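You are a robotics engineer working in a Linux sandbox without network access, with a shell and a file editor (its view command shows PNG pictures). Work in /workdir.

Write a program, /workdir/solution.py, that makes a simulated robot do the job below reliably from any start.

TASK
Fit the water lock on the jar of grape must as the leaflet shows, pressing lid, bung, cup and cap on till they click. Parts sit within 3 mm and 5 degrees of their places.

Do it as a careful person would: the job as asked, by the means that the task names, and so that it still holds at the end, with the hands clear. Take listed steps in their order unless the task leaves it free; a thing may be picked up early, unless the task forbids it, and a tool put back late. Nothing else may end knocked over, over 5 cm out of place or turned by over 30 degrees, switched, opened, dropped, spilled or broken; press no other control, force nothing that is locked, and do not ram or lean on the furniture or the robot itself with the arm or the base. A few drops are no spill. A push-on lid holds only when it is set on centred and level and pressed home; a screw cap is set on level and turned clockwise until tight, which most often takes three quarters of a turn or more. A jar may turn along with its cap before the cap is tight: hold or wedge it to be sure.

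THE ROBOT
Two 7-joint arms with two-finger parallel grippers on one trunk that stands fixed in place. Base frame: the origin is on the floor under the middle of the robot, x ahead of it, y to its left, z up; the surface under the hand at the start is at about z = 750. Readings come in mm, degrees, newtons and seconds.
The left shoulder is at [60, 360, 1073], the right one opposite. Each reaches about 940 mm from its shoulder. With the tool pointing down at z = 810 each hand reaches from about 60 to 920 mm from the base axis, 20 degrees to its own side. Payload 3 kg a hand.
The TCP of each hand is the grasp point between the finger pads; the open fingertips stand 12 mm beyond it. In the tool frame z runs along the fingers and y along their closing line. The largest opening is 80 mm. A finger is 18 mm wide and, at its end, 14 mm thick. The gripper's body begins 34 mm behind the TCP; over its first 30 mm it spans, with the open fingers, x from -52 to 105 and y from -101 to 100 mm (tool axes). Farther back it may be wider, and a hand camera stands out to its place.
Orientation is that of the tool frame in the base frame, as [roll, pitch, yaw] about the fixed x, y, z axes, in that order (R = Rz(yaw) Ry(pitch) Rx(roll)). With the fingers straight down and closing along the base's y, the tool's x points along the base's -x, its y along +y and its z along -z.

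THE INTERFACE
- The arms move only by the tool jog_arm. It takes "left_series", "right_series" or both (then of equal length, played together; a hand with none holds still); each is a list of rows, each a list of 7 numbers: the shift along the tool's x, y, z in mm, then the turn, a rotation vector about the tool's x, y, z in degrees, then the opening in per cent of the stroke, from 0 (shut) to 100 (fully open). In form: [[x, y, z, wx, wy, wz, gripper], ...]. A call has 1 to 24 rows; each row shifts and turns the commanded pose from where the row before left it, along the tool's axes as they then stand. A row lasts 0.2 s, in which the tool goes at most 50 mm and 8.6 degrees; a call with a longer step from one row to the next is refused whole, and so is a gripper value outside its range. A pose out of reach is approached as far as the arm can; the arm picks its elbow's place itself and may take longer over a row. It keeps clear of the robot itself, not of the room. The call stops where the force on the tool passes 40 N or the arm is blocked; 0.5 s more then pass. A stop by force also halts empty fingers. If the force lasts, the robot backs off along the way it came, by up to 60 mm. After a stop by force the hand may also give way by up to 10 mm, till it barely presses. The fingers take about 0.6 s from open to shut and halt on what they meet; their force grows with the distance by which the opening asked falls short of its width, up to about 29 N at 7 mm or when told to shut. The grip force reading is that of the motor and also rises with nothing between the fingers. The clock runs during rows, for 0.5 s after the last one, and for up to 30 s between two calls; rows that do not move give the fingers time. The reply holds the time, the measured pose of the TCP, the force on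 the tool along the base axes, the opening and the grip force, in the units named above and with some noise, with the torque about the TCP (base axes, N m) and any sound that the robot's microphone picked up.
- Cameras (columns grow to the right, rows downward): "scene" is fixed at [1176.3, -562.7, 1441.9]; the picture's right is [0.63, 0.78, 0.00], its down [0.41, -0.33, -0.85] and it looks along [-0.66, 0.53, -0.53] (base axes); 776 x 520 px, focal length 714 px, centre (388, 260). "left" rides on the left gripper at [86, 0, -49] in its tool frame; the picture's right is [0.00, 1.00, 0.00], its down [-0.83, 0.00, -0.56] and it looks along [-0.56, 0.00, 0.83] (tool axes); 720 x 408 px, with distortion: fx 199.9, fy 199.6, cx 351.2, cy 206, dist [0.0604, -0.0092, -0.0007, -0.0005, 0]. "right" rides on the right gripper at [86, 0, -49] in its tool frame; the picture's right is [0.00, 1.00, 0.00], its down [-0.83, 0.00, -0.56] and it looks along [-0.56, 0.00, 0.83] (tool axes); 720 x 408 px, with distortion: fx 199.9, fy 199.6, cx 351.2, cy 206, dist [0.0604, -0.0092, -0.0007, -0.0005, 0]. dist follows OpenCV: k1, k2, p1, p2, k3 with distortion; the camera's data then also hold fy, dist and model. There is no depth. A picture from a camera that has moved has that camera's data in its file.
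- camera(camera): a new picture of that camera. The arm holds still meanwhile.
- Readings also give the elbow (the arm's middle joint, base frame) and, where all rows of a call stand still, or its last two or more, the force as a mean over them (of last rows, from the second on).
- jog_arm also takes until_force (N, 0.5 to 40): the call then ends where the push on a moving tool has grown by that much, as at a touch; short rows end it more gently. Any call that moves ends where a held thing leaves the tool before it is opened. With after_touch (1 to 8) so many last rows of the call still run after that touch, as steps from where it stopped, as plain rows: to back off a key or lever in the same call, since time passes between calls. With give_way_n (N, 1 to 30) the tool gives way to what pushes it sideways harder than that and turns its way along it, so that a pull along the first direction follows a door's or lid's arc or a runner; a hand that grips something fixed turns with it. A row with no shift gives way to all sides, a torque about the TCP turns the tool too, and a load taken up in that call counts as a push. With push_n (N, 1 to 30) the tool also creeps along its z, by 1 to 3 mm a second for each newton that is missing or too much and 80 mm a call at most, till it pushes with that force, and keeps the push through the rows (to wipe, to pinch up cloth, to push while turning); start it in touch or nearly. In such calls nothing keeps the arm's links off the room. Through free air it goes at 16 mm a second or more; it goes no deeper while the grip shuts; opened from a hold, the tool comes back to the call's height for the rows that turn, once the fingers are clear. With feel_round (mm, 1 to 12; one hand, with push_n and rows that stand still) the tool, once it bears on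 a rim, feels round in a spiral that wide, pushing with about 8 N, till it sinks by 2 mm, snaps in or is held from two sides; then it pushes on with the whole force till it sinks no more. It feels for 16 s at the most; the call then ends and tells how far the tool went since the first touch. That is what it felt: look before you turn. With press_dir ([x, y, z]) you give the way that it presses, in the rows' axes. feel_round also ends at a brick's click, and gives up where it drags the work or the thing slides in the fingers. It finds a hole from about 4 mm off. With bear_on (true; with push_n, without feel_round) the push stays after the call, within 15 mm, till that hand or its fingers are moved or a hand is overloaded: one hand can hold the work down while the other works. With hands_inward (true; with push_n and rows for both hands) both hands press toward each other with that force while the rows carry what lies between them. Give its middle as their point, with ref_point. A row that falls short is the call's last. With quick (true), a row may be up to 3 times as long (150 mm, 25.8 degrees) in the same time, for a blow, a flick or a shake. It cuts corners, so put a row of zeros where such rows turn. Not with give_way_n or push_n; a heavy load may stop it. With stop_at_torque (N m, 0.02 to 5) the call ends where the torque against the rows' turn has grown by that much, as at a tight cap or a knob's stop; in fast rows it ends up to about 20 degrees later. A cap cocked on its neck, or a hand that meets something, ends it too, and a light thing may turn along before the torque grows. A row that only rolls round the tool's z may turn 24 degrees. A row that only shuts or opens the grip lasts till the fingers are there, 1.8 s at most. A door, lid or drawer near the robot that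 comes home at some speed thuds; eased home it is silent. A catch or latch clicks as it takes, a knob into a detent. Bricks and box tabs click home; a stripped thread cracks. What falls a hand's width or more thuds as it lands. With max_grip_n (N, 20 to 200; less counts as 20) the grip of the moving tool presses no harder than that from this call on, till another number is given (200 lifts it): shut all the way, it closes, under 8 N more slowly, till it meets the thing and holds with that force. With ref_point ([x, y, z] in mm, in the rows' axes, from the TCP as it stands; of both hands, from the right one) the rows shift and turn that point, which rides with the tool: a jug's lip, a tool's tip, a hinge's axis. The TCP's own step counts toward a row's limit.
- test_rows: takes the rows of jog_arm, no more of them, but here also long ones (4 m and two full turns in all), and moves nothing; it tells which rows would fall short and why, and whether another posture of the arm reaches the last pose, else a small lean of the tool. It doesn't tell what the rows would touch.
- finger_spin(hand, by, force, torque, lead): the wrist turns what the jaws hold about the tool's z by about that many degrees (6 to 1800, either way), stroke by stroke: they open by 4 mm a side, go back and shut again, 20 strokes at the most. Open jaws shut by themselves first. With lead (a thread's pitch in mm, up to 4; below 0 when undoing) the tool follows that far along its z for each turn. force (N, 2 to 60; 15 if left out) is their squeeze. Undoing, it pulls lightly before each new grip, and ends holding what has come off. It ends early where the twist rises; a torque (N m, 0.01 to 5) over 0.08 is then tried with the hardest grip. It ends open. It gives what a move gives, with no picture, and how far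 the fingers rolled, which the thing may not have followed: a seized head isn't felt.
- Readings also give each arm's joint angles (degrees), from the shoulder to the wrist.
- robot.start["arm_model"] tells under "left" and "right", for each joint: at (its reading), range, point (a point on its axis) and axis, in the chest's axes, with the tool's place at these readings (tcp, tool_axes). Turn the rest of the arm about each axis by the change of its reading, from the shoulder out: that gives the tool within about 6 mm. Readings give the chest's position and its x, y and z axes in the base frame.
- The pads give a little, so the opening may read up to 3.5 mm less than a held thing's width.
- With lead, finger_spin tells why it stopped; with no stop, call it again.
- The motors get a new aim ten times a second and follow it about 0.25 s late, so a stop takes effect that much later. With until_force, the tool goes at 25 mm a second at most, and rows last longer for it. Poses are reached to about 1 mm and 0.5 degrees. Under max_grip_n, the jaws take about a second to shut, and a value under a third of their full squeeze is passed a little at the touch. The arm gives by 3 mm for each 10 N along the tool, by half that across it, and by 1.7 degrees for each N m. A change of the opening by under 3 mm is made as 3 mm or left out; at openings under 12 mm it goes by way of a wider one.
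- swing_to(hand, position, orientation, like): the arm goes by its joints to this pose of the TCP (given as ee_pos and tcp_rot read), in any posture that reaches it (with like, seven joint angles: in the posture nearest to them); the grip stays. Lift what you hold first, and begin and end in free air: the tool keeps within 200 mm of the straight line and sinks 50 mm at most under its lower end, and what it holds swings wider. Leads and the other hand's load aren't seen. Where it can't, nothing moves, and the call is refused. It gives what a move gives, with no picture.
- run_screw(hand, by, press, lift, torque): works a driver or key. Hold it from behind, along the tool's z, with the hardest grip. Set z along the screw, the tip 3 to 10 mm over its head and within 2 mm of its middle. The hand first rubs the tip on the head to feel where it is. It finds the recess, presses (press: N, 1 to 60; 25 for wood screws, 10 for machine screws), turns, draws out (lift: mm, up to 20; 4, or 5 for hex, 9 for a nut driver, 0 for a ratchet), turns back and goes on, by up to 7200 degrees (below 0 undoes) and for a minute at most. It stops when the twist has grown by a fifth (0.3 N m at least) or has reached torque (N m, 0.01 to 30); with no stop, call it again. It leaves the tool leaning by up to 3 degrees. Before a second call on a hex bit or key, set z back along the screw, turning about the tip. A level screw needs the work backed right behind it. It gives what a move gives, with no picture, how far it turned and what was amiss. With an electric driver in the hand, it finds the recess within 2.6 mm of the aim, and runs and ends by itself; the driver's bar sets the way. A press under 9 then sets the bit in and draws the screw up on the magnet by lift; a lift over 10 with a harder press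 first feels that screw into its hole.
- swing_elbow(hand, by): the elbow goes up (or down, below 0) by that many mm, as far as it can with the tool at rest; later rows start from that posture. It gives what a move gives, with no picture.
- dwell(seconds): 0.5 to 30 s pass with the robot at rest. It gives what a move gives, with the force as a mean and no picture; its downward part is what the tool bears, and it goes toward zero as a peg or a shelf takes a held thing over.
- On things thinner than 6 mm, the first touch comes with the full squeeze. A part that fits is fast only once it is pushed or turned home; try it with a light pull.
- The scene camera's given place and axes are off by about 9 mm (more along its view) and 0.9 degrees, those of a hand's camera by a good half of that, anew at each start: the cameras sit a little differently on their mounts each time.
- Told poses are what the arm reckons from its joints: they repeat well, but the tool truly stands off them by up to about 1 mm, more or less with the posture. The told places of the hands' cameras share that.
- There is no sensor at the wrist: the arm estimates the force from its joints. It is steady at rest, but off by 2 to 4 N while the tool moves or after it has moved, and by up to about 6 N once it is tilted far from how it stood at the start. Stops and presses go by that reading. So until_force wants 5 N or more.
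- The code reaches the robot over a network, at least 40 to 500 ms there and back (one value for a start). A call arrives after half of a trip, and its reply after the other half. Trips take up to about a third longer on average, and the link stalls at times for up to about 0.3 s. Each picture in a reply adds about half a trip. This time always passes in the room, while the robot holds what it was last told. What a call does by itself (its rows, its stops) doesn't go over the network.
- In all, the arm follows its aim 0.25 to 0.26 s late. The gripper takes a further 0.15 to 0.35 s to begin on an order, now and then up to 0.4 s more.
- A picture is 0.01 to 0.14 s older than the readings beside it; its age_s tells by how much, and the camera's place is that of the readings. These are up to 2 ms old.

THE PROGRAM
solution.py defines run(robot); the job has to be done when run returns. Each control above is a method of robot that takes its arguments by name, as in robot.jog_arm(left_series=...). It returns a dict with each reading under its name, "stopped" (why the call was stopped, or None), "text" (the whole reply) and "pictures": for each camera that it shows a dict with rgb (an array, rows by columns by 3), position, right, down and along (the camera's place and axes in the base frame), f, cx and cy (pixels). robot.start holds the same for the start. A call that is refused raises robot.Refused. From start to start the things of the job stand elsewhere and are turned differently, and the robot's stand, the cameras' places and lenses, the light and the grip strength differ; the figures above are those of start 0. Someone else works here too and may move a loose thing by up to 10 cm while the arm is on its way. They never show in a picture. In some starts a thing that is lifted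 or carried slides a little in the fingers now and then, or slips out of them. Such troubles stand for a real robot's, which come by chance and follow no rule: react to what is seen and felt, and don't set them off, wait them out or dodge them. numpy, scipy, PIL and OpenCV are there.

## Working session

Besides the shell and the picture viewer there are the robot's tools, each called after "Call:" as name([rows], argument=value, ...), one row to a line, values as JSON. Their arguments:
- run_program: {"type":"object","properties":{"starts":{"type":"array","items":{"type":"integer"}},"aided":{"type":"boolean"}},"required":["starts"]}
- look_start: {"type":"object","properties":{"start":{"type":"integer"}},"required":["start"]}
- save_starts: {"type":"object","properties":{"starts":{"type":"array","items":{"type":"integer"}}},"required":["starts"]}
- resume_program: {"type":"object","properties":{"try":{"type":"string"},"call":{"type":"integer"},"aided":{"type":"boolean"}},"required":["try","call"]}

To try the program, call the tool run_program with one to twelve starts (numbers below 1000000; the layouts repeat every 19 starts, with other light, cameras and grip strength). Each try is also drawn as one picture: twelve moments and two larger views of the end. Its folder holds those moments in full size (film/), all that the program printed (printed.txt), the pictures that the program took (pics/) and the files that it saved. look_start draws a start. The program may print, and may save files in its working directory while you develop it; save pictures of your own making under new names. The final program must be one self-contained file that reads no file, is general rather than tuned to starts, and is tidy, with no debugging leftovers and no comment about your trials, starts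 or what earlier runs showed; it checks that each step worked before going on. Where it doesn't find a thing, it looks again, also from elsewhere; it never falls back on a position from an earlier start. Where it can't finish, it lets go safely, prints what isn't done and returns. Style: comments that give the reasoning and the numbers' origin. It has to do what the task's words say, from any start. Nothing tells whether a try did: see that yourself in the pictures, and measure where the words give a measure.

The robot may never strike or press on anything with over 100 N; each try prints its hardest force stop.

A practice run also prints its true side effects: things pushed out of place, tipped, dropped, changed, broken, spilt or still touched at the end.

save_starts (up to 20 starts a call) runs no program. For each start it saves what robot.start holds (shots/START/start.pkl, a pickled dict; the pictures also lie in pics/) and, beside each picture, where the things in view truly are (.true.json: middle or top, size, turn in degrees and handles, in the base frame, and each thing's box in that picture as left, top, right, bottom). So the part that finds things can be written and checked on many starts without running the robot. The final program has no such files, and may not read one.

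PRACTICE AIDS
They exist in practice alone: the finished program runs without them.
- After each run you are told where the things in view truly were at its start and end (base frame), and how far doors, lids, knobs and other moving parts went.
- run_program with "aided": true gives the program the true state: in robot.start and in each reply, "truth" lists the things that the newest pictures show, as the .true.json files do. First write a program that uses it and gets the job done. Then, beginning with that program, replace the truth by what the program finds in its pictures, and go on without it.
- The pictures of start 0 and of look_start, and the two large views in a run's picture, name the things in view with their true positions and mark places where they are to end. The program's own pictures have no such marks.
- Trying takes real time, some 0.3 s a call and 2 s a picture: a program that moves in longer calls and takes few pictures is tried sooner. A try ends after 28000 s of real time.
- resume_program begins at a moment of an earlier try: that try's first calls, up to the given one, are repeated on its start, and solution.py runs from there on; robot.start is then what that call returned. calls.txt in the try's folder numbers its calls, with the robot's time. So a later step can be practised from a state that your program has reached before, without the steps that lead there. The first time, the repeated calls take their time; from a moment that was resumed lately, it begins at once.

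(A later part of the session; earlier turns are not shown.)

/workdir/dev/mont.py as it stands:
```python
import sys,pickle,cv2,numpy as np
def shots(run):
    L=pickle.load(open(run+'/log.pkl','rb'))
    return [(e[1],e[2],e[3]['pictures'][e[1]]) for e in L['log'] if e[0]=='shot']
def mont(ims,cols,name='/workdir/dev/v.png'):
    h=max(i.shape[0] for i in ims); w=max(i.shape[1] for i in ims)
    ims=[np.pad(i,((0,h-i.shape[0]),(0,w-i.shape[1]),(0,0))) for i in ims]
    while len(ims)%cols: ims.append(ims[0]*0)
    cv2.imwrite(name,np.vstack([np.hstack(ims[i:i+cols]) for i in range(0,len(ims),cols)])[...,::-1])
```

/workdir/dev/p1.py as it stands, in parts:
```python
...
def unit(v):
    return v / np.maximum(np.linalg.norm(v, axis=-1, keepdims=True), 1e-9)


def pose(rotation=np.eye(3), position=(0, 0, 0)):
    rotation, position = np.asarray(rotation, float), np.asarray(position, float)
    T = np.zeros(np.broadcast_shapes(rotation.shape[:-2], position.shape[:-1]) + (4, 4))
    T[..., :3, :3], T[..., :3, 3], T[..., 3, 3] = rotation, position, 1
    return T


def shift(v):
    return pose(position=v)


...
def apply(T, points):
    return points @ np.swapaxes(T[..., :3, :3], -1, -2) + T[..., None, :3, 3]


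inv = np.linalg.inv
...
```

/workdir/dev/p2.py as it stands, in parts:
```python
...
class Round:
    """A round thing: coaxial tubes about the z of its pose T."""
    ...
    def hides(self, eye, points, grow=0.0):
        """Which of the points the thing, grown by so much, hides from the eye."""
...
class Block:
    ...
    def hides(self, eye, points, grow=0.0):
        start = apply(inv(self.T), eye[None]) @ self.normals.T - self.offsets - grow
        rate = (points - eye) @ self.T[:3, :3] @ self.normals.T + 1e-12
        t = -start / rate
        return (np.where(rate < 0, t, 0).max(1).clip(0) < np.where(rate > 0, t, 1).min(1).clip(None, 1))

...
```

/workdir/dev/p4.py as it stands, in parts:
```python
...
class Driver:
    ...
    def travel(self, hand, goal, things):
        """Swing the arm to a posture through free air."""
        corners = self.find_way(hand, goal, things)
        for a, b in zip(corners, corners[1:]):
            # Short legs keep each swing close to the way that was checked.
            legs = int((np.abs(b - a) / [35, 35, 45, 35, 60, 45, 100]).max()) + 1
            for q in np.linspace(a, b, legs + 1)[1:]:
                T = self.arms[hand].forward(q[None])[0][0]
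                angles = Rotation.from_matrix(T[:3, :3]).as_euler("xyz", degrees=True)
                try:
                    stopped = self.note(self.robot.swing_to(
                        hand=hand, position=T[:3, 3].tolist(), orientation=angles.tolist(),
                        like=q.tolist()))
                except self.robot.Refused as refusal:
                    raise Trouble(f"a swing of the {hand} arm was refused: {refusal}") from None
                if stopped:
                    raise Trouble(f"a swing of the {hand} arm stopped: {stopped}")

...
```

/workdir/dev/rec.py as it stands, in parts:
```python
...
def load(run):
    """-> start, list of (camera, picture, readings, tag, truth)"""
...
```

Call:
run_program(starts=[20,21,22,23,24,25,26,27,28], aided=true)

```text
start 20: the program ran to its end; ended at 38 s after 25 calls; force stops 0; side effects: none; picture: runs/008_start20/film.png
truly, at the start (base frame, mm): water lock bell middle [818.0, 21.0, 778.0], turned 74.0 degrees; collared lid middle [692.0, -229.0, 772.0], turned -110.0 degrees; rubber bung middle [789.0, -175.0, 771.0], turned -2.0 degrees; water lock cup middle [605.0, 84.0, 779.0], turned -118.0 degrees; vented cap middle [780.0, 80.0, 765.0], turned -87.0 degrees; water lock leaflet middle [441.0, -378.0, 883.0], turned 91.0 degrees; jar of grape must middle [670.0, -75.0, 840.0], turned 90.0 degrees; wine board middle [690.0, -75.0, 768.0], turned 90.0 degrees
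truly, at the end (base frame, mm): water lock bell middle [818.0, 21.0, 778.0], turned 74.0 degrees; collared lid middle [692.0, -229.0, 772.0], turned -110.0 degrees; rubber bung middle [789.0, -175.0, 771.0], turned -2.0 degrees; water lock cup middle [605.0, 84.0, 779.0], turned -118.0 degrees; vented cap middle [780.0, 80.0, 765.0], turned -87.0 degrees; water lock leaflet middle [441.0, -378.0, 883.0], turned 91.0 degrees

start 21: the program ran to its end; ended at 37 s after 25 calls; force stops 0; side effects: none; picture: runs/008_start21/film.png
truly, at the start (base frame, mm): water lock bell middle [838.0, 193.0, 761.0], turned -59.0 degrees; collared lid middle [783.0, -210.0, 772.0], turned -96.0 degrees; rubber bung middle [772.0, -91.0, 771.0], turned -135.0 degrees; water lock cup middle [566.0, 87.0, 779.0], turned -52.0 degrees; vented cap middle [750.0, 82.0, 765.0], turned 106.0 degrees; water lock leaflet middle [428.0, -282.0, 883.0], turned 91.0 degrees; jar of grape must middle [670.0, -25.0, 840.0], turned 90.0 degrees
truly, at the end (base frame, mm): water lock bell middle [838.0, 193.0, 761.0], turned -59.0 degrees; collared lid middle [783.0, -210.0, 772.0], turned -96.0 degrees; rubber bung middle [772.0, -91.0, 771.0], turned -135.0 degrees; water lock cup middle [566.0, 87.0, 779.0], turned -52.0 degrees; vented cap middle [750.0, 82.0, 765.0], turned 106.0 degrees; water lock leaflet middle [428.0, -282.0, 883.0], turned 91.0 degrees

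start 22: the program ran to its end; ended at 32 s after 24 calls; force stops 0; side effects: none; picture: runs/008_start22/film.png
truly, at the start (base frame, mm): water lock bell middle [658.0, -316.0, 778.0], turned 35.0 degrees; collared lid middle [560.0, -299.0, 772.0], turned -36.0 degrees; rubber bung middle [630.0, -21.0, 771.0], turned -172.0 degrees; water lock cup middle [491.0, 74.0, 779.0], turned 26.0 degrees; vented cap middle [694.0, 0.0, 765.0], turned 10.0 degrees; jar of grape must middle [570.0, -125.0, 840.0], turned 90.0 degrees; water lock leaflet middle [334.0, -359.0, 883.0], turned 92.0 degrees; wine board middle [590.0, -125.0, 768.0], turned 90.0 degrees
truly, at the end (base frame, mm): water lock bell middle [658.0, -316.0, 778.0], turned 35.0 degrees; collared lid middle [560.0, -299.0, 772.0], turned -36.0 degrees; rubber bung middle [630.0, -21.0, 771.0], turned -172.0 degrees; water lock cup middle [491.0, 74.0, 779.0], turned 26.0 degrees; vented cap middle [694.0, 0.0, 765.0], turned 10.0 degrees; water lock leaflet middle [334.0, -359.0, 883.0], turned 92.0 degrees

start 23: the program ran to its end; ended at 37 s after 25 calls; force stops 0; side effects: none; picture: runs/008_start23/film.png
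truly, at the start (base frame, mm): water lock bell middle [798.0, -201.0, 761.0], turned -90.0 degrees; collared lid middle [585.0, -270.0, 772.0], turned 90.0 degrees; rubber bung middle [716.0, -184.0, 771.0], turned -29.0 degrees; water lock cup middle [607.0, 31.0, 779.0], turned 154.0 degrees; vented cap middle [768.0, -66.0, 765.0], turned 26.0 degrees; water lock leaflet middle [365.0, -387.0, 883.0], turned 87.0 degrees; jar of grape must middle [620.0, -125.0, 840.0], turned 90.0 degrees; wine board middle [640.0, -125.0, 768.0], turned 90.0 degrees
truly, at the end (base frame, mm): water lock bell middle [798.0, -201.0, 761.0], turned -90.0 degrees; collared lid middle [585.0, -270.0, 772.0], turned 90.0 degrees; rubber bung middle [716.0, -184.0, 771.0], turned -29.0 degrees; water lock cup middle [607.0, 31.0, 779.0], turned 154.0 degrees; vented cap middle [768.0, -66.0, 765.0], turned 26.0 degrees; water lock leaflet middle [365.0, -387.0, 883.0], turned 87.0 degrees

start 24: the program ran to its end; ended at 38 s after 25 calls; force stops 0; side effects: none; picture: runs/008_start24/film.png
truly, at the start (base frame, mm): water lock bell middle [678.0, -121.0, 778.0], turned -70.0 degrees; collared lid middle [682.0, -244.0, 772.0], turned 126.0 degrees; rubber bung middle [643.0, 16.0, 771.0], turned 89.0 degrees; water lock cup middle [512.0, 140.0, 779.0], turned 117.0 degrees; vented cap middle [699.0, 84.0, 765.0], turned -23.0 degrees; jar of grape must middle [570.0, -75.0, 840.0], turned 90.0 degrees; water lock leaflet middle [323.0, -365.0, 883.0], turned 86.0 degrees; wine board middle [590.0, -75.0, 768.0], turned 90.0 degrees
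truly, at the end (base frame, mm): water lock bell middle [678.0, -121.0, 778.0], turned -70.0 degrees; collared lid middle [682.0, -244.0, 772.0], turned 126.0 degrees; rubber bung middle [643.0, 16.0, 771.0], turned 89.0 degrees; water lock cup middle [512.0, 140.0, 779.0], turned 117.0 degrees; vented cap middle [699.0, 84.0, 765.0], turned -23.0 degrees; water lock leaflet middle [323.0, -365.0, 883.0], turned 86.0 degrees

start 25: the program ran to its end; ended at 42 s after 25 calls; force stops 0; side effects: none; picture: runs/008_start25/film.png
truly, at the start (base frame, mm): water lock bell middle [715.0, -70.0, 778.0], turned 81.0 degrees; collared lid middle [731.0, -187.0, 771.0], turned 135.0 degrees; rubber bung middle [621.0, -217.0, 771.0], turned 39.0 degrees; water lock cup middle [478.0, 186.0, 779.0], turned -144.0 degrees; vented cap middle [726.0, 13.0, 764.0], turned -166.0 degrees; jar of grape must middle [570.0, -25.0, 840.0], turned 90.0 degrees; water lock leaflet middle [338.0, -359.0, 883.0], turned 92.0 degrees; wine board middle [590.0, -25.0, 768.0], turned 90.0 degrees
truly, at the end (base frame, mm): water lock bell middle [715.0, -70.0, 778.0], turned 81.0 degrees; collared lid middle [731.0, -187.0, 771.0], turned 135.0 degrees; rubber bung middle [621.0, -217.0, 771.0], turned 39.0 degrees; water lock cup middle [478.0, 186.0, 779.0], turned -144.0 degrees; vented cap middle [726.0, 13.0, 764.0], turned -166.0 degrees; water lock leaflet middle [338.0, -359.0, 883.0], turned 92.0 degrees

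start 26: the program ran to its end; ended at 35 s after 25 calls; force stops 0; side effects: none; picture: runs/008_start26/film.png
truly, at the start (base frame, mm): water lock bell middle [510.0, 167.0, 761.0], turned -88.0 degrees; collared lid middle [707.0, 107.0, 772.0], turned -152.0 degrees; rubber bung middle [559.0, 9.0, 771.0], turned -43.0 degrees; water lock cup middle [779.0, -117.0, 779.0], turned -22.0 degrees; vented cap middle [624.0, -133.0, 765.0], turned 157.0 degrees; jar of grape must middle [680.0, -25.0, 840.0], turned -90.0 degrees; water lock leaflet middle [911.0, 249.0, 883.0], turned -89.0 degrees; wine board middle [660.0, -25.0, 768.0], turned -90.0 degrees
truly, at the end (base frame, mm): water lock bell middle [510.0, 167.0, 761.0], turned -88.0 degrees; collared lid middle [707.0, 107.0, 772.0], turned -152.0 degrees; rubber bung middle [559.0, 9.0, 771.0], turned -43.0 degrees; water lock cup middle [779.0, -117.0, 779.0], turned -22.0 degrees; vented cap middle [624.0, -133.0, 765.0], turned 157.0 degrees

start 27: the program ran to its end; ended at 39 s after 25 calls; force stops 0; side effects: none; picture: runs/008_start27/film.png
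truly, at the start (base frame, mm): water lock bell middle [715.0, -200.0, 778.0], turned 178.0 degrees; collared lid middle [563.0, -284.0, 772.0], turned -81.0 degrees; rubber bung middle [635.0, 38.0, 771.0], turned 103.0 degrees; water lock cup middle [517.0, 87.0, 779.0], turned -77.0 degrees; vented cap middle [679.0, -29.0, 765.0], turned -111.0 degrees; jar of grape must middle [570.0, -75.0, 840.0], turned 90.0 degrees; water lock leaflet middle [319.0, -369.0, 883.0], turned 92.0 degrees; wine board middle [590.0, -75.0, 768.0], turned 90.0 degrees
truly, at the end (base frame, mm): water lock bell middle [715.0, -200.0, 778.0], turned 178.0 degrees; collared lid middle [563.0, -284.0, 772.0], turned -81.0 degrees; rubber bung middle [635.0, 38.0, 771.0], turned 103.0 degrees; water lock cup middle [517.0, 87.0, 779.0], turned -77.0 degrees; vented cap middle [679.0, -29.0, 765.0], turned -111.0 degrees; water lock leaflet middle [319.0, -369.0, 883.0], turned 92.0 degrees

start 28: the program ran to its end; ended at 36 s after 25 calls; force stops 0; side effects: none; picture: runs/008_start28/film.png
truly, at the start (base frame, mm): water lock bell middle [533.0, 112.0, 778.0], turned 51.0 degrees; collared lid middle [678.0, 160.0, 772.0], turned -85.0 degrees; rubber bung middle [609.0, -167.0, 771.0], turned -22.0 degrees; water lock cup middle [759.0, -168.0, 779.0], turned -175.0 degrees; vented cap middle [523.0, -122.0, 763.0], turned -142.0 degrees; jar of grape must middle [680.0, -25.0, 840.0], turned -90.0 degrees; wine board middle [660.0, -25.0, 768.0], turned -90.0 degrees
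truly, at the end (base frame, mm): water lock bell middle [533.0, 112.0, 778.0], turned 51.0 degrees; collared lid middle [678.0, 160.0, 772.0], turned -85.0 degrees; rubber bung middle [609.0, -167.0, 771.0], turned -22.0 degrees; water lock cup middle [759.0, -168.0, 779.0], turned -175.0 degrees; vented cap middle [523.0, -122.0, 763.0], turned -142.0 degrees
```

Call:
run_program(starts=[29,31,32,33,34,35,36,37], aided=true)

```text
start 29: the program ran to its end; ended at 36 s after 25 calls; force stops 0; side effects: none; picture: runs/009_start29/film.png
truly, at the start (base frame, mm): water lock bell middle [715.0, 168.0, 761.0], turned 177.0 degrees; collared lid middle [559.0, -276.0, 772.0], turned 141.0 degrees; rubber bung middle [663.0, -145.0, 771.0], turned 161.0 degrees; water lock cup middle [567.0, 162.0, 773.0], turned 125.0 degrees; vented cap middle [630.0, 95.0, 765.0], turned 90.0 degrees; jar of grape must middle [570.0, -75.0, 840.0], turned 90.0 degrees; water lock leaflet middle [306.0, -342.0, 883.0], turned 90.0 degrees; wine board middle [590.0, -75.0, 768.0], turned 90.0 degrees
truly, at the end (base frame, mm): water lock bell middle [715.0, 168.0, 761.0], turned 177.0 degrees; collared lid middle [559.0, -276.0, 772.0], turned 141.0 degrees; rubber bung middle [663.0, -145.0, 771.0], turned 161.0 degrees; water lock cup middle [567.0, 162.0, 773.0], turned 125.0 degrees; vented cap middle [630.0, 95.0, 765.0], turned 90.0 degrees; water lock leaflet middle [306.0, -342.0, 883.0], turned 90.0 degrees

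start 31: the program ran to its end; ended at 31 s after 25 calls; force stops 0; side effects: none; picture: runs/009_start31/film.png
truly, at the start (base frame, mm): water lock bell middle [708.0, -60.0, 778.0], turned 66.0 degrees; collared lid middle [553.0, -209.0, 772.0], turned 78.0 degrees; rubber bung middle [689.0, -135.0, 771.0], turned -53.0 degrees; water lock cup middle [486.0, 114.0, 779.0], turned -178.0 degrees; vented cap middle [707.0, 114.0, 765.0], turned 63.0 degrees; jar of grape must middle [570.0, -25.0, 840.0], turned 90.0 degrees; water lock leaflet middle [328.0, -274.0, 883.0], turned 87.0 degrees; wine board middle [590.0, -25.0, 768.0], turned 90.0 degrees
truly, at the end (base frame, mm): water lock bell middle [708.0, -60.0, 778.0], turned 66.0 degrees; collared lid middle [553.0, -209.0, 772.0], turned 78.0 degrees; rubber bung middle [689.0, -135.0, 771.0], turned -53.0 degrees; water lock cup middle [486.0, 114.0, 779.0], turned -178.0 degrees; vented cap middle [707.0, 114.0, 765.0], turned 63.0 degrees; water lock leaflet middle [328.0, -274.0, 883.0], turned 87.0 degrees

start 32: the program ran to its end; ended at 42 s after 25 calls; force stops 0; side effects: none; picture: runs/009_start32/film.png
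truly, at the start (base frame, mm): water lock bell middle [531.0, 54.0, 778.0], turned 102.0 degrees; collared lid middle [704.0, 184.0, 772.0], turned -116.0 degrees; rubber bung middle [514.0, -47.0, 765.0], turned 107.0 degrees; water lock cup middle [765.0, -158.0, 779.0], turned -151.0 degrees; vented cap middle [639.0, -152.0, 765.0], turned -89.0 degrees; jar of grape must middle [680.0, -25.0, 840.0], turned -90.0 degrees; wine board middle [660.0, -25.0, 768.0], turned -90.0 degrees; water lock leaflet middle [921.0, 223.0, 883.0], turned -94.0 degrees
truly, at the end (base frame, mm): water lock bell middle [531.0, 54.0, 778.0], turned 102.0 degrees; collared lid middle [704.0, 184.0, 772.0], turned -116.0 degrees; rubber bung middle [514.0, -47.0, 765.0], turned 107.0 degrees; water lock cup middle [765.0, -158.0, 779.0], turned -151.0 degrees; vented cap middle [639.0, -152.0, 765.0], turned -89.0 degrees

start 33: the program ran to its end; ended at 38 s after 25 calls; force stops 0; side effects: none; picture: runs/009_start33/film.png
truly, at the start (base frame, mm): water lock bell middle [626.0, 108.0, 778.0], turned -88.0 degrees; collared lid middle [551.0, -246.0, 771.0], turned -93.0 degrees; rubber bung middle [547.0, -155.0, 771.0], turned 29.0 degrees; water lock cup middle [462.0, 164.0, 779.0], turned -85.0 degrees; vented cap middle [671.0, -38.0, 765.0], turned 108.0 degrees; water lock leaflet middle [324.0, -361.0, 883.0], turned 91.0 degrees; jar of grape must middle [570.0, -25.0, 840.0], turned 90.0 degrees; wine board middle [590.0, -25.0, 768.0], turned 90.0 degrees
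truly, at the end (base frame, mm): water lock bell middle [626.0, 108.0, 778.0], turned -88.0 degrees; collared lid middle [551.0, -246.0, 771.0], turned -93.0 degrees; rubber bung middle [547.0, -155.0, 771.0], turned 29.0 degrees; water lock cup middle [462.0, 164.0, 779.0], turned -85.0 degrees; vented cap middle [671.0, -38.0, 765.0], turned 108.0 degrees; water lock leaflet middle [324.0, -361.0, 883.0], turned 91.0 degrees

start 34: the program ran to its end; ended at 40 s after 25 calls; force stops 0; side effects: none; picture: runs/009_start34/film.png
truly, at the start (base frame, mm): water lock bell middle [689.0, 88.0, 778.0], turned 29.0 degrees; collared lid middle [583.0, -221.0, 772.0], turned 151.0 degrees; rubber bung middle [719.0, -210.0, 771.0], turned 5.0 degrees; water lock cup middle [606.0, 291.0, 771.0], turned -113.0 degrees; vented cap middle [659.0, 151.0, 765.0], turned 71.0 degrees; water lock leaflet middle [382.0, -298.0, 883.0], turned 94.0 degrees; jar of grape must middle [620.0, -25.0, 840.0], turned 90.0 degrees; wine board middle [640.0, -25.0, 768.0], turned 90.0 degrees
truly, at the end (base frame, mm): water lock bell middle [689.0, 88.0, 778.0], turned 29.0 degrees; collared lid middle [583.0, -221.0, 772.0], turned 151.0 degrees; rubber bung middle [719.0, -210.0, 771.0], turned 5.0 degrees; water lock cup middle [606.0, 291.0, 771.0], turned -113.0 degrees; vented cap middle [659.0, 151.0, 765.0], turned 71.0 degrees; water lock leaflet middle [382.0, -298.0, 883.0], turned 94.0 degrees

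start 35: the program ran to its end; ended at 32 s after 24 calls; force stops 0; side effects: none; picture: runs/009_start35/film.png
truly, at the start (base frame, mm): water lock bell middle [744.0, 84.0, 761.0], turned 104.0 degrees; collared lid middle [587.0, -333.0, 772.0], turned 3.0 degrees; rubber bung middle [661.0, -234.0, 771.0], turned -134.0 degrees; water lock cup middle [530.0, 114.0, 773.0], turned 125.0 degrees; vented cap middle [643.0, 89.0, 764.0], turned -48.0 degrees; water lock leaflet middle [335.0, -456.0, 883.0], turned 89.0 degrees; jar of grape must middle [570.0, -125.0, 840.0], turned 90.0 degrees
truly, at the end (base frame, mm): water lock bell middle [744.0, 84.0, 761.0], turned 104.0 degrees; collared lid middle [587.0, -333.0, 772.0], turned 3.0 degrees; rubber bung middle [661.0, -234.0, 771.0], turned -134.0 degrees; water lock cup middle [530.0, 114.0, 773.0], turned 125.0 degrees; vented cap middle [643.0, 89.0, 764.0], turned -48.0 degrees; water lock leaflet middle [335.0, -456.0, 883.0], turned 89.0 degrees

start 36: the program ran to its end; ended at 36 s after 25 calls; force stops 0; side effects: none; picture: runs/009_start36/film.png
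truly, at the start (base frame, mm): water lock bell middle [595.0, -3.0, 778.0], turned -110.0 degrees; collared lid middle [693.0, 148.0, 772.0], turned 161.0 degrees; rubber bung middle [504.0, 143.0, 765.0], turned -80.0 degrees; water lock cup middle [779.0, -198.0, 779.0], turned 34.0 degrees; vented cap middle [520.0, -145.0, 763.0], turned 86.0 degrees; jar of grape must middle [680.0, -25.0, 840.0], turned -90.0 degrees; wine board middle [660.0, -25.0, 768.0], turned -90.0 degrees
truly, at the end (base frame, mm): water lock bell middle [595.0, -3.0, 778.0], turned -110.0 degrees; collared lid middle [693.0, 148.0, 772.0], turned 161.0 degrees; rubber bung middle [504.0, 143.0, 765.0], turned -80.0 degrees; water lock cup middle [779.0, -198.0, 779.0], turned 34.0 degrees; vented cap middle [520.0, -145.0, 763.0], turned 86.0 degrees

start 37: the program ran to its end; ended at 39 s after 25 calls; force stops 0; side effects: none; picture: runs/009_start37/film.png
truly, at the start (base frame, mm): water lock bell middle [645.0, -193.0, 778.0], turned 72.0 degrees; collared lid middle [702.0, 176.0, 772.0], turned -178.0 degrees; rubber bung middle [553.0, 179.0, 771.0], turned -180.0 degrees; water lock cup middle [848.0, -205.0, 771.0], turned 121.0 degrees; vented cap middle [540.0, 118.0, 765.0], turned -162.0 degrees; jar of grape must middle [680.0, -25.0, 840.0], turned -90.0 degrees; wine board middle [660.0, -25.0, 768.0], turned -90.0 degrees; water lock leaflet middle [926.0, 251.0, 883.0], turned -85.0 degrees
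truly, at the end (base frame, mm): water lock bell middle [645.0, -193.0, 778.0], turned 72.0 degrees; collared lid middle [702.0, 176.0, 772.0], turned -178.0 degrees; rubber bung middle [553.0, 179.0, 771.0], turned -180.0 degrees; water lock cup middle [848.0, -205.0, 771.0], turned 121.0 degrees; vented cap middle [540.0, 118.0, 765.0], turned -162.0 degrees
```

```bash
cd /workdir; cat > dev/data.py <<'EOF'
"""dev only: survey data and truth"""
import glob, json, re, sys; sys.path.insert(0,'/workdir/dev')
import numpy as np, rec
from mont import mont
SHORT={'water lock bell':'bell','collared lid':'lid','rubber bung':'bung','water lock cup':'cup','vented cap':'cap','jar of grape must':'jar','wine board':'board','water lock leaflet':'leaflet'}
def survey_runs():
    r=sorted(glob.glob('/workdir/runs/00[789]_start*'),key=lambda s:int(s.split('start')[1]))
    return [(int(s.split('start')[1]),s) for s in r]
def layout_truth(n):
    T={}
    for c in ('scene','left','right'):
        for t in json.load(open(f'/workdir/shots/{n%19}/pics/000_{c}.true.json'))['things']: T[SHORT[t['name']]]=t
    return T
def source(*parts): return ''.join(open(f'/workdir/dev/p{i}.py').read() for i in parts)
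EOF
python3 -c "
import sys; sys.path.insert(0,'dev')
from data import *
import cv2
ims=[]
for n,run in survey_runs():
    s,V=rec.load(run)
    k=1 if layout_truth(n)['cup']['centre'][1]>0 else 4
    im=V[k][1]['rgb'][20:300,171:531].copy(); cv2.putText(im,str(n),(5,20),0,0.7,(255,0,0),2); ims.append(im)
mont(ims,4)
"
```

```text
(no output)
```

View /workdir/dev/v.png

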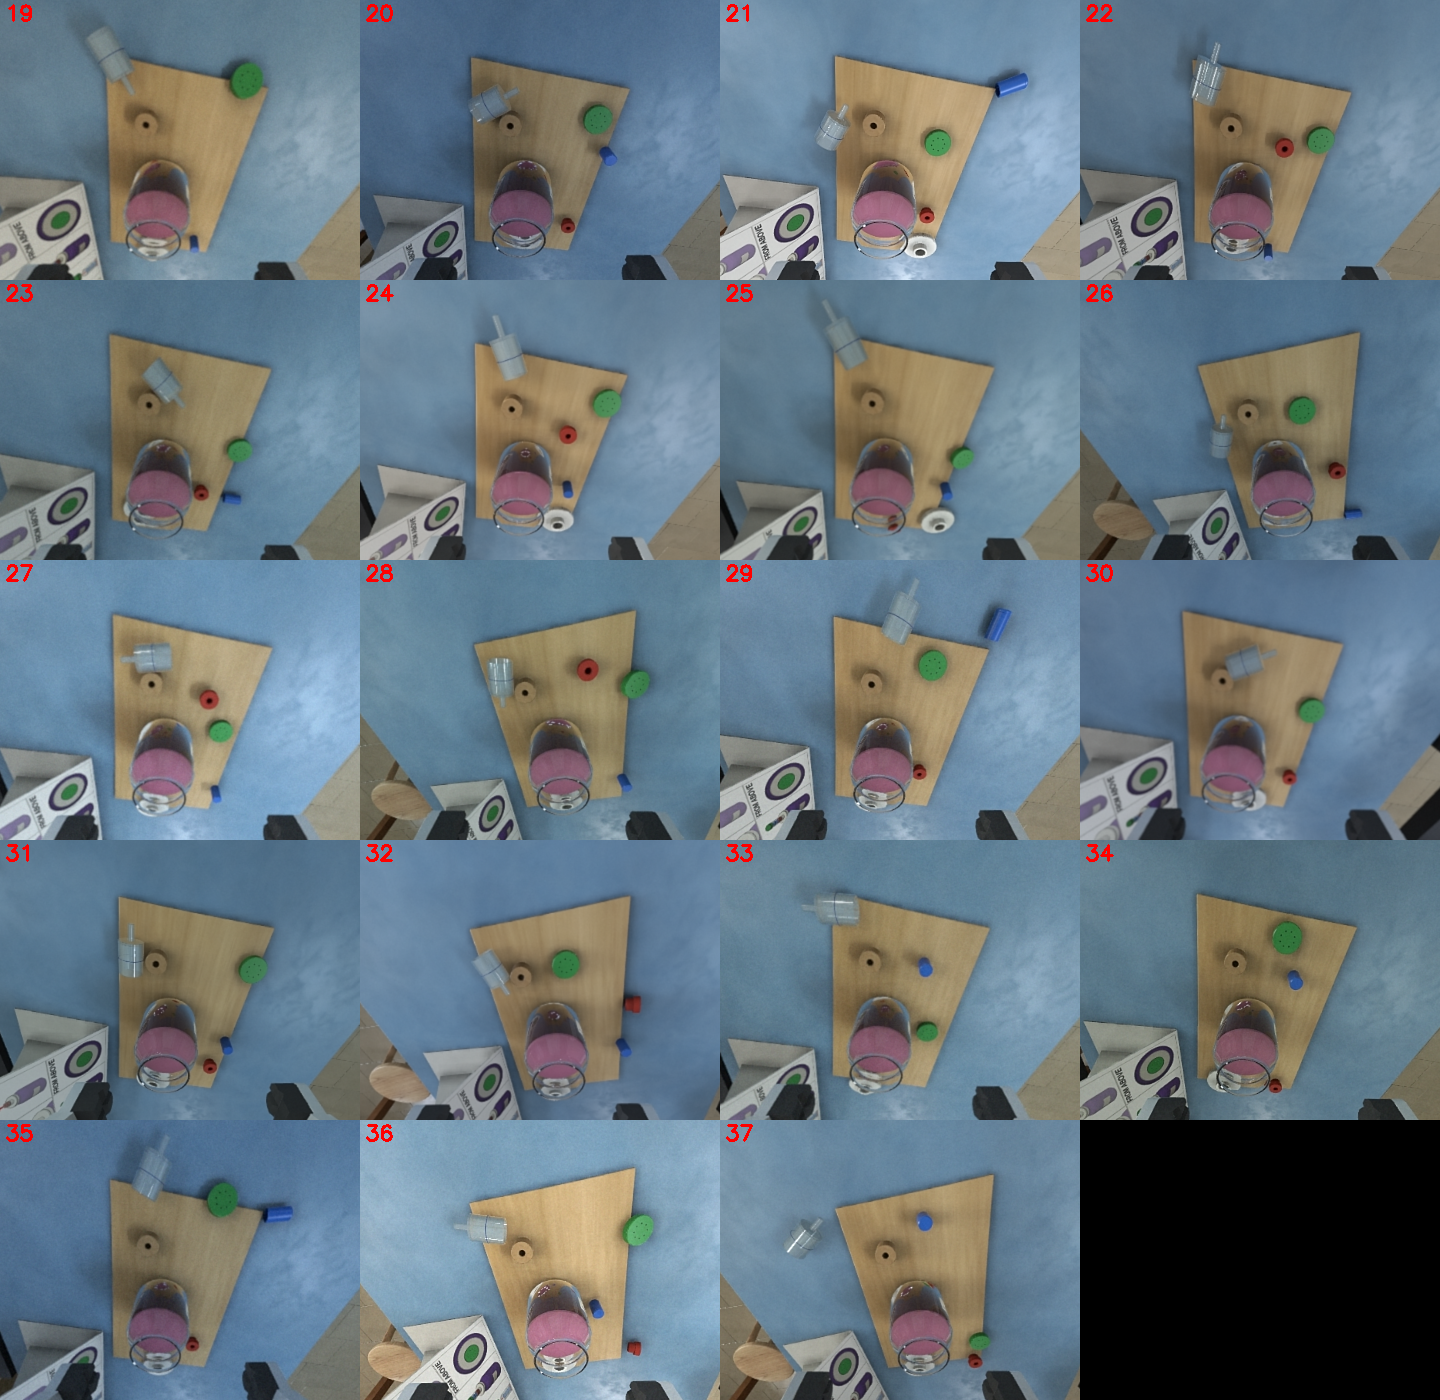

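```bash
cd /workdir; cat > dev/p5.py <<'EOF'
# ------------------------------------------------------------------------------------ pictures


def chroma_of(rgb):
    """log(R / G) and log(B / G): free of brightness, and a colour cast only shifts them."""
    logs = np.log(rgb + 6)
    return logs[..., ::2] - logs[..., 1:2]


def ramp(value, zero, one):
    return np.clip((value - zero) / (one - zero), 0, 1)


class Lens:
    """What is learnt about one camera: how it truly sits on its mount, and its colour cast."""

    def __init__(self, mm, degrees):
        self.error = np.eye(4)                  # the true camera in the told camera's frame
        self.information = np.diag(np.repeat([1 / mm, 1 / np.radians(degrees)], 3) ** 2)
        self.table_colour = None


class View:
    """One picture with its camera.  Cameras have x to the right, y down and z along the view."""

    def __init__(self, picture, lens, tool=None, gap=80.0, arm=None):
        self.rgb = picture["rgb"].astype(np.float32)
        self.smooth = cv2.GaussianBlur(self.rgb, (0, 0), 0.7)
        self.size = np.array(self.rgb.shape[1::-1])
        axes = np.column_stack([picture[key] for key in ("right", "down", "along")])
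        self.told = pose(Rotation.from_matrix(axes).as_matrix(), picture["position"])
        self.focal = np.array([picture["f"], picture.get("fy", picture["f"])])
        self.centre = np.array([picture["cx"], picture["cy"]])
        self.dist = np.array(picture.get("dist", np.zeros(5)), float)
        self.lens, self.tool, self.gap = lens, tool, gap
        self.drift = np.eye(4)                  # the arm's own small error in this one posture
        self.cache = {}

    @property
    def camera(self):
        return self.told @ self.drift @ self.lens.error

    @property
    def eye(self):
        return self.camera[:3, 3]

    def to_pixels(self, p):
        """Pixels of points in the camera's frame (OpenCV's lens model)."""
        k1, k2, p1, p2, k3 = self.dist
        x, y = np.moveaxis(p[..., :2] / np.maximum(p[..., 2:], 1e-3), -1, 0)
        r2 = x * x + y * y
        # The model folds back far outside the picture, so it is cut off there.
        radial = np.where(r2 < 4.5, 1 + r2 * (k1 + r2 * (k2 + r2 * k3)), 2)
        bent = np.stack([x * radial + 2 * p1 * x * y + p2 * (r2 + 2 * x * x),
                         y * radial + 2 * p2 * x * y + p1 * (r2 + 2 * y * y)], -1)
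        return np.clip(self.centre + self.focal * bent, -3000, 3000)

    def project(self, points):
        return self.to_pixels(apply(inv(self.camera), points))

    def rays(self, pixels):
        K = np.array([[self.focal[0], 0, self.centre[0]], [0, self.focal[1], self.centre[1]], Z])
        flat = cv2.undistortPoints(np.array(pixels, float).reshape(-1, 1, 2), K, self.dist)[:, 0]
        return unit(np.column_stack([flat, np.ones(len(flat))])) @ self.camera[:3, :3].T

    def on_level(self, pixels, z):
        """Where the pixels' rays meet a level plane."""
        rays = self.rays(pixels)
        return self.eye + rays * ((z - self.eye[2]) / np.minimum(rays[:, 2], -1e-3))[:, None]

    def sample(self, image, pixels):
        """The image between its pixels; 0 outside."""
        flat = pixels.reshape(-1, 2).astype(np.float32)
        padded = np.pad(flat, ((0, -len(flat) % 512 or 512), (0, 0))).reshape(-1, 512, 2)
        values = cv2.remap(image, padded, None, cv2.INTER_LINEAR)
        return values.reshape(-1, *image.shape[2:])[:len(flat)].reshape(
            pixels.shape[:-1] + image.shape[2:])

    def free(self):
        """1 where the picture shows more than its border and the hand's own fingers and body."""
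        if "free" not in self.cache:
            mask = np.zeros(self.rgb.shape[:2], np.uint8)
            mask[3:-3, 3:-3] = 1
            if self.tool is not None:
                g = self.gap / 2
                pieces = [[(x, y, -33) for x in (-30, 22) for y in (-102, 102)]
                          + [(22, y, -60) for y in (-102, 102)]]
                for s in (-1, 1):
                    pieces.append([(x, s * y, z) for x in (-9, 9) for y in (g, g + 14) for z in (12, -8)])
                    pieces.append([(x, s * y, z) for x in (-10.5, 10.5) for y, z in (
                        (g + 4, -6), (g + 15, 0), (g + 27, -22), (g + 27, -36), (g + 3, -36))])
                for piece in pieces:
                    hull = cv2.convexHull(self.project(apply(self.tool, np.array(piece, float)))
                                          .round().astype(np.int32))
                    cv2.fillConvexPoly(mask, hull, 0)
                    cv2.polylines(mask, [hull], True, 0, 5)
            self.cache["free"] = mask.astype(np.float32)
        return self.cache["free"]

    def sees(self, points, things=(), grow=2.0):
        """Which points are in the picture and not behind the hand or one of the things."""
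        seen = self.sample(self.free(), self.project(points)) > 0.9
        for thing in things:
            seen &= ~thing.hides(self.eye, points, grow)
        return seen

    def table_colour(self):
        """The median colour of the picture's bluish pixels, which the blue table outnumbers."""
        a, b = np.moveaxis(chroma_of(self.smooth), -1, 0)
        blue = (b - a > 0.2) & (b > 0) & (self.free() > 0) & (self.smooth[..., 1] > 40)
        return np.median(self.smooth[blue], 0) if blue.any() else np.array([85.0, 120, 150])

    def colour(self):
        """Redness, blueness and log brightness of each pixel, all 0 for the table."""
        if "colour" not in self.cache:
            table = self.table_colour()
            cast = table if self.lens.table_colour is None else self.lens.table_colour
            bright = np.log((self.smooth.sum(-1) + 18) / (table.sum() + 18))
            self.cache["colour"] = (*np.moveaxis(chroma_of(self.smooth) - chroma_of(cast), -1, 0), bright)
        return self.cache["colour"]
EOF
cat > dev/t_col.py <<'EOF'
from data import *
exec(source(1,2,3,4,5))
def views_of(run):
    s,V=rec.load(run); lens={'left':Lens(4,.5),'right':Lens(4,.5),'scene':Lens(8,.9)}; out=[]
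    for c,p,now,tag,tr in V:
        T=None if c=='scene' else pose(Rotation.from_euler('xyz',now[c+'_tcp_rot'],degrees=True).as_matrix(),now[c+'_ee_pos'])
        v=View(p,lens[c],T,now.get(c+'_finger_gap',80)); v.name=c; v.tag=tag; v.truth=tr; v.now=now; out.append(v)
    return s,out,lens
if __name__=='__main__':
    R={}
    for n,run in survey_runs():
        s,V,lens=views_of(run); T=layout_truth(n); jar=Round('jar',shift([*T['jar']['centre'][:2],758]))
        for c in lens: lens[c].table_colour=np.median([v.table_colour() for v in V if v.name==c],0)
        for v in V:
            R.setdefault('tablechroma',[]).append([*chroma_of(v.table_colour()),v.table_colour().sum()/3])
            P={k:np.array(T[k]['centre'],float) for k in ('bell','cup','cap','bung')}
            P['lid']=np.array(T['lid']['centre'])+[0,30,0.]; P['must']=jar.T[:3,3]+[0,0,115]; P['wood']=jar.T[:3,3]+[0,-90*np.sign(T['jar']['yaw']),0]
            P['bung']=P['bung']+[0,0,5]
            for k,p in P.items():
                if v.name=='scene' and k!='must': continue
                if not v.sees(p[None],[] if k=='must' else [jar],12)[0]: continue
                u=v.project(p[None])[0].round().astype(int); C=np.stack(v.colour(),-1)
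                R.setdefault(k,[]).append(np.median(C[u[1]-2:u[1]+3,u[0]-2:u[0]+3].reshape(-1,3),0))
    for k,r in R.items():
        r=np.array(r); print(k.ljust(12),len(r),*[np.percentile(r[:,i],[3,15,50,85,97]).round(2) for i in range(3)])
EOF
cd dev; python3 t_col.py
```

```text
tablechroma  133 [-0.31 -0.29 -0.26 -0.23 -0.2 ] [0.11 0.13 0.16 0.21 0.24] [ 94.04 105.21 118.33 136.43 148.43]
cup          94 [0.11 0.12 0.13 0.15 0.17] [-0.16 -0.14 -0.12 -0.11 -0.1 ] [-0.02  0.03  0.08  0.19  0.33]
cap          90 [-0.61 -0.58 -0.52 -0.37 -0.23] [-0.81 -0.79 -0.74 -0.62 -0.48] [-0.47 -0.44 -0.38 -0.25 -0.05]
lid          93 [0.21 0.22 0.23 0.24 0.24] [-0.2  -0.19 -0.18 -0.17 -0.16] [-0.08  0.2   0.29  0.36  0.43]
must         133 [0.43 0.48 0.65 0.7  0.71] [-0.11 -0.02  0.03  0.05  0.06] [-0.3  -0.19 -0.13 -0.08 -0.02]
bell         94 [-0.43 -0.38 -0.25 -0.13 -0.02] [0.26 0.32 0.4  0.45 0.46] [-0.65 -0.52 -0.24 -0.14 -0.02]
bung         88 [1.09 1.13 1.2  1.39 1.53] [-0.35 -0.33 -0.31 -0.29 -0.27] [-1.73 -1.25 -0.6  -0.46 -0.4 ]
wood         57 [0.39 0.4  0.41 0.42 0.43] [-0.51 -0.5  -0.48 -0.45 -0.43] [-0.24 -0.14 -0.04  0.04  0.08]
```

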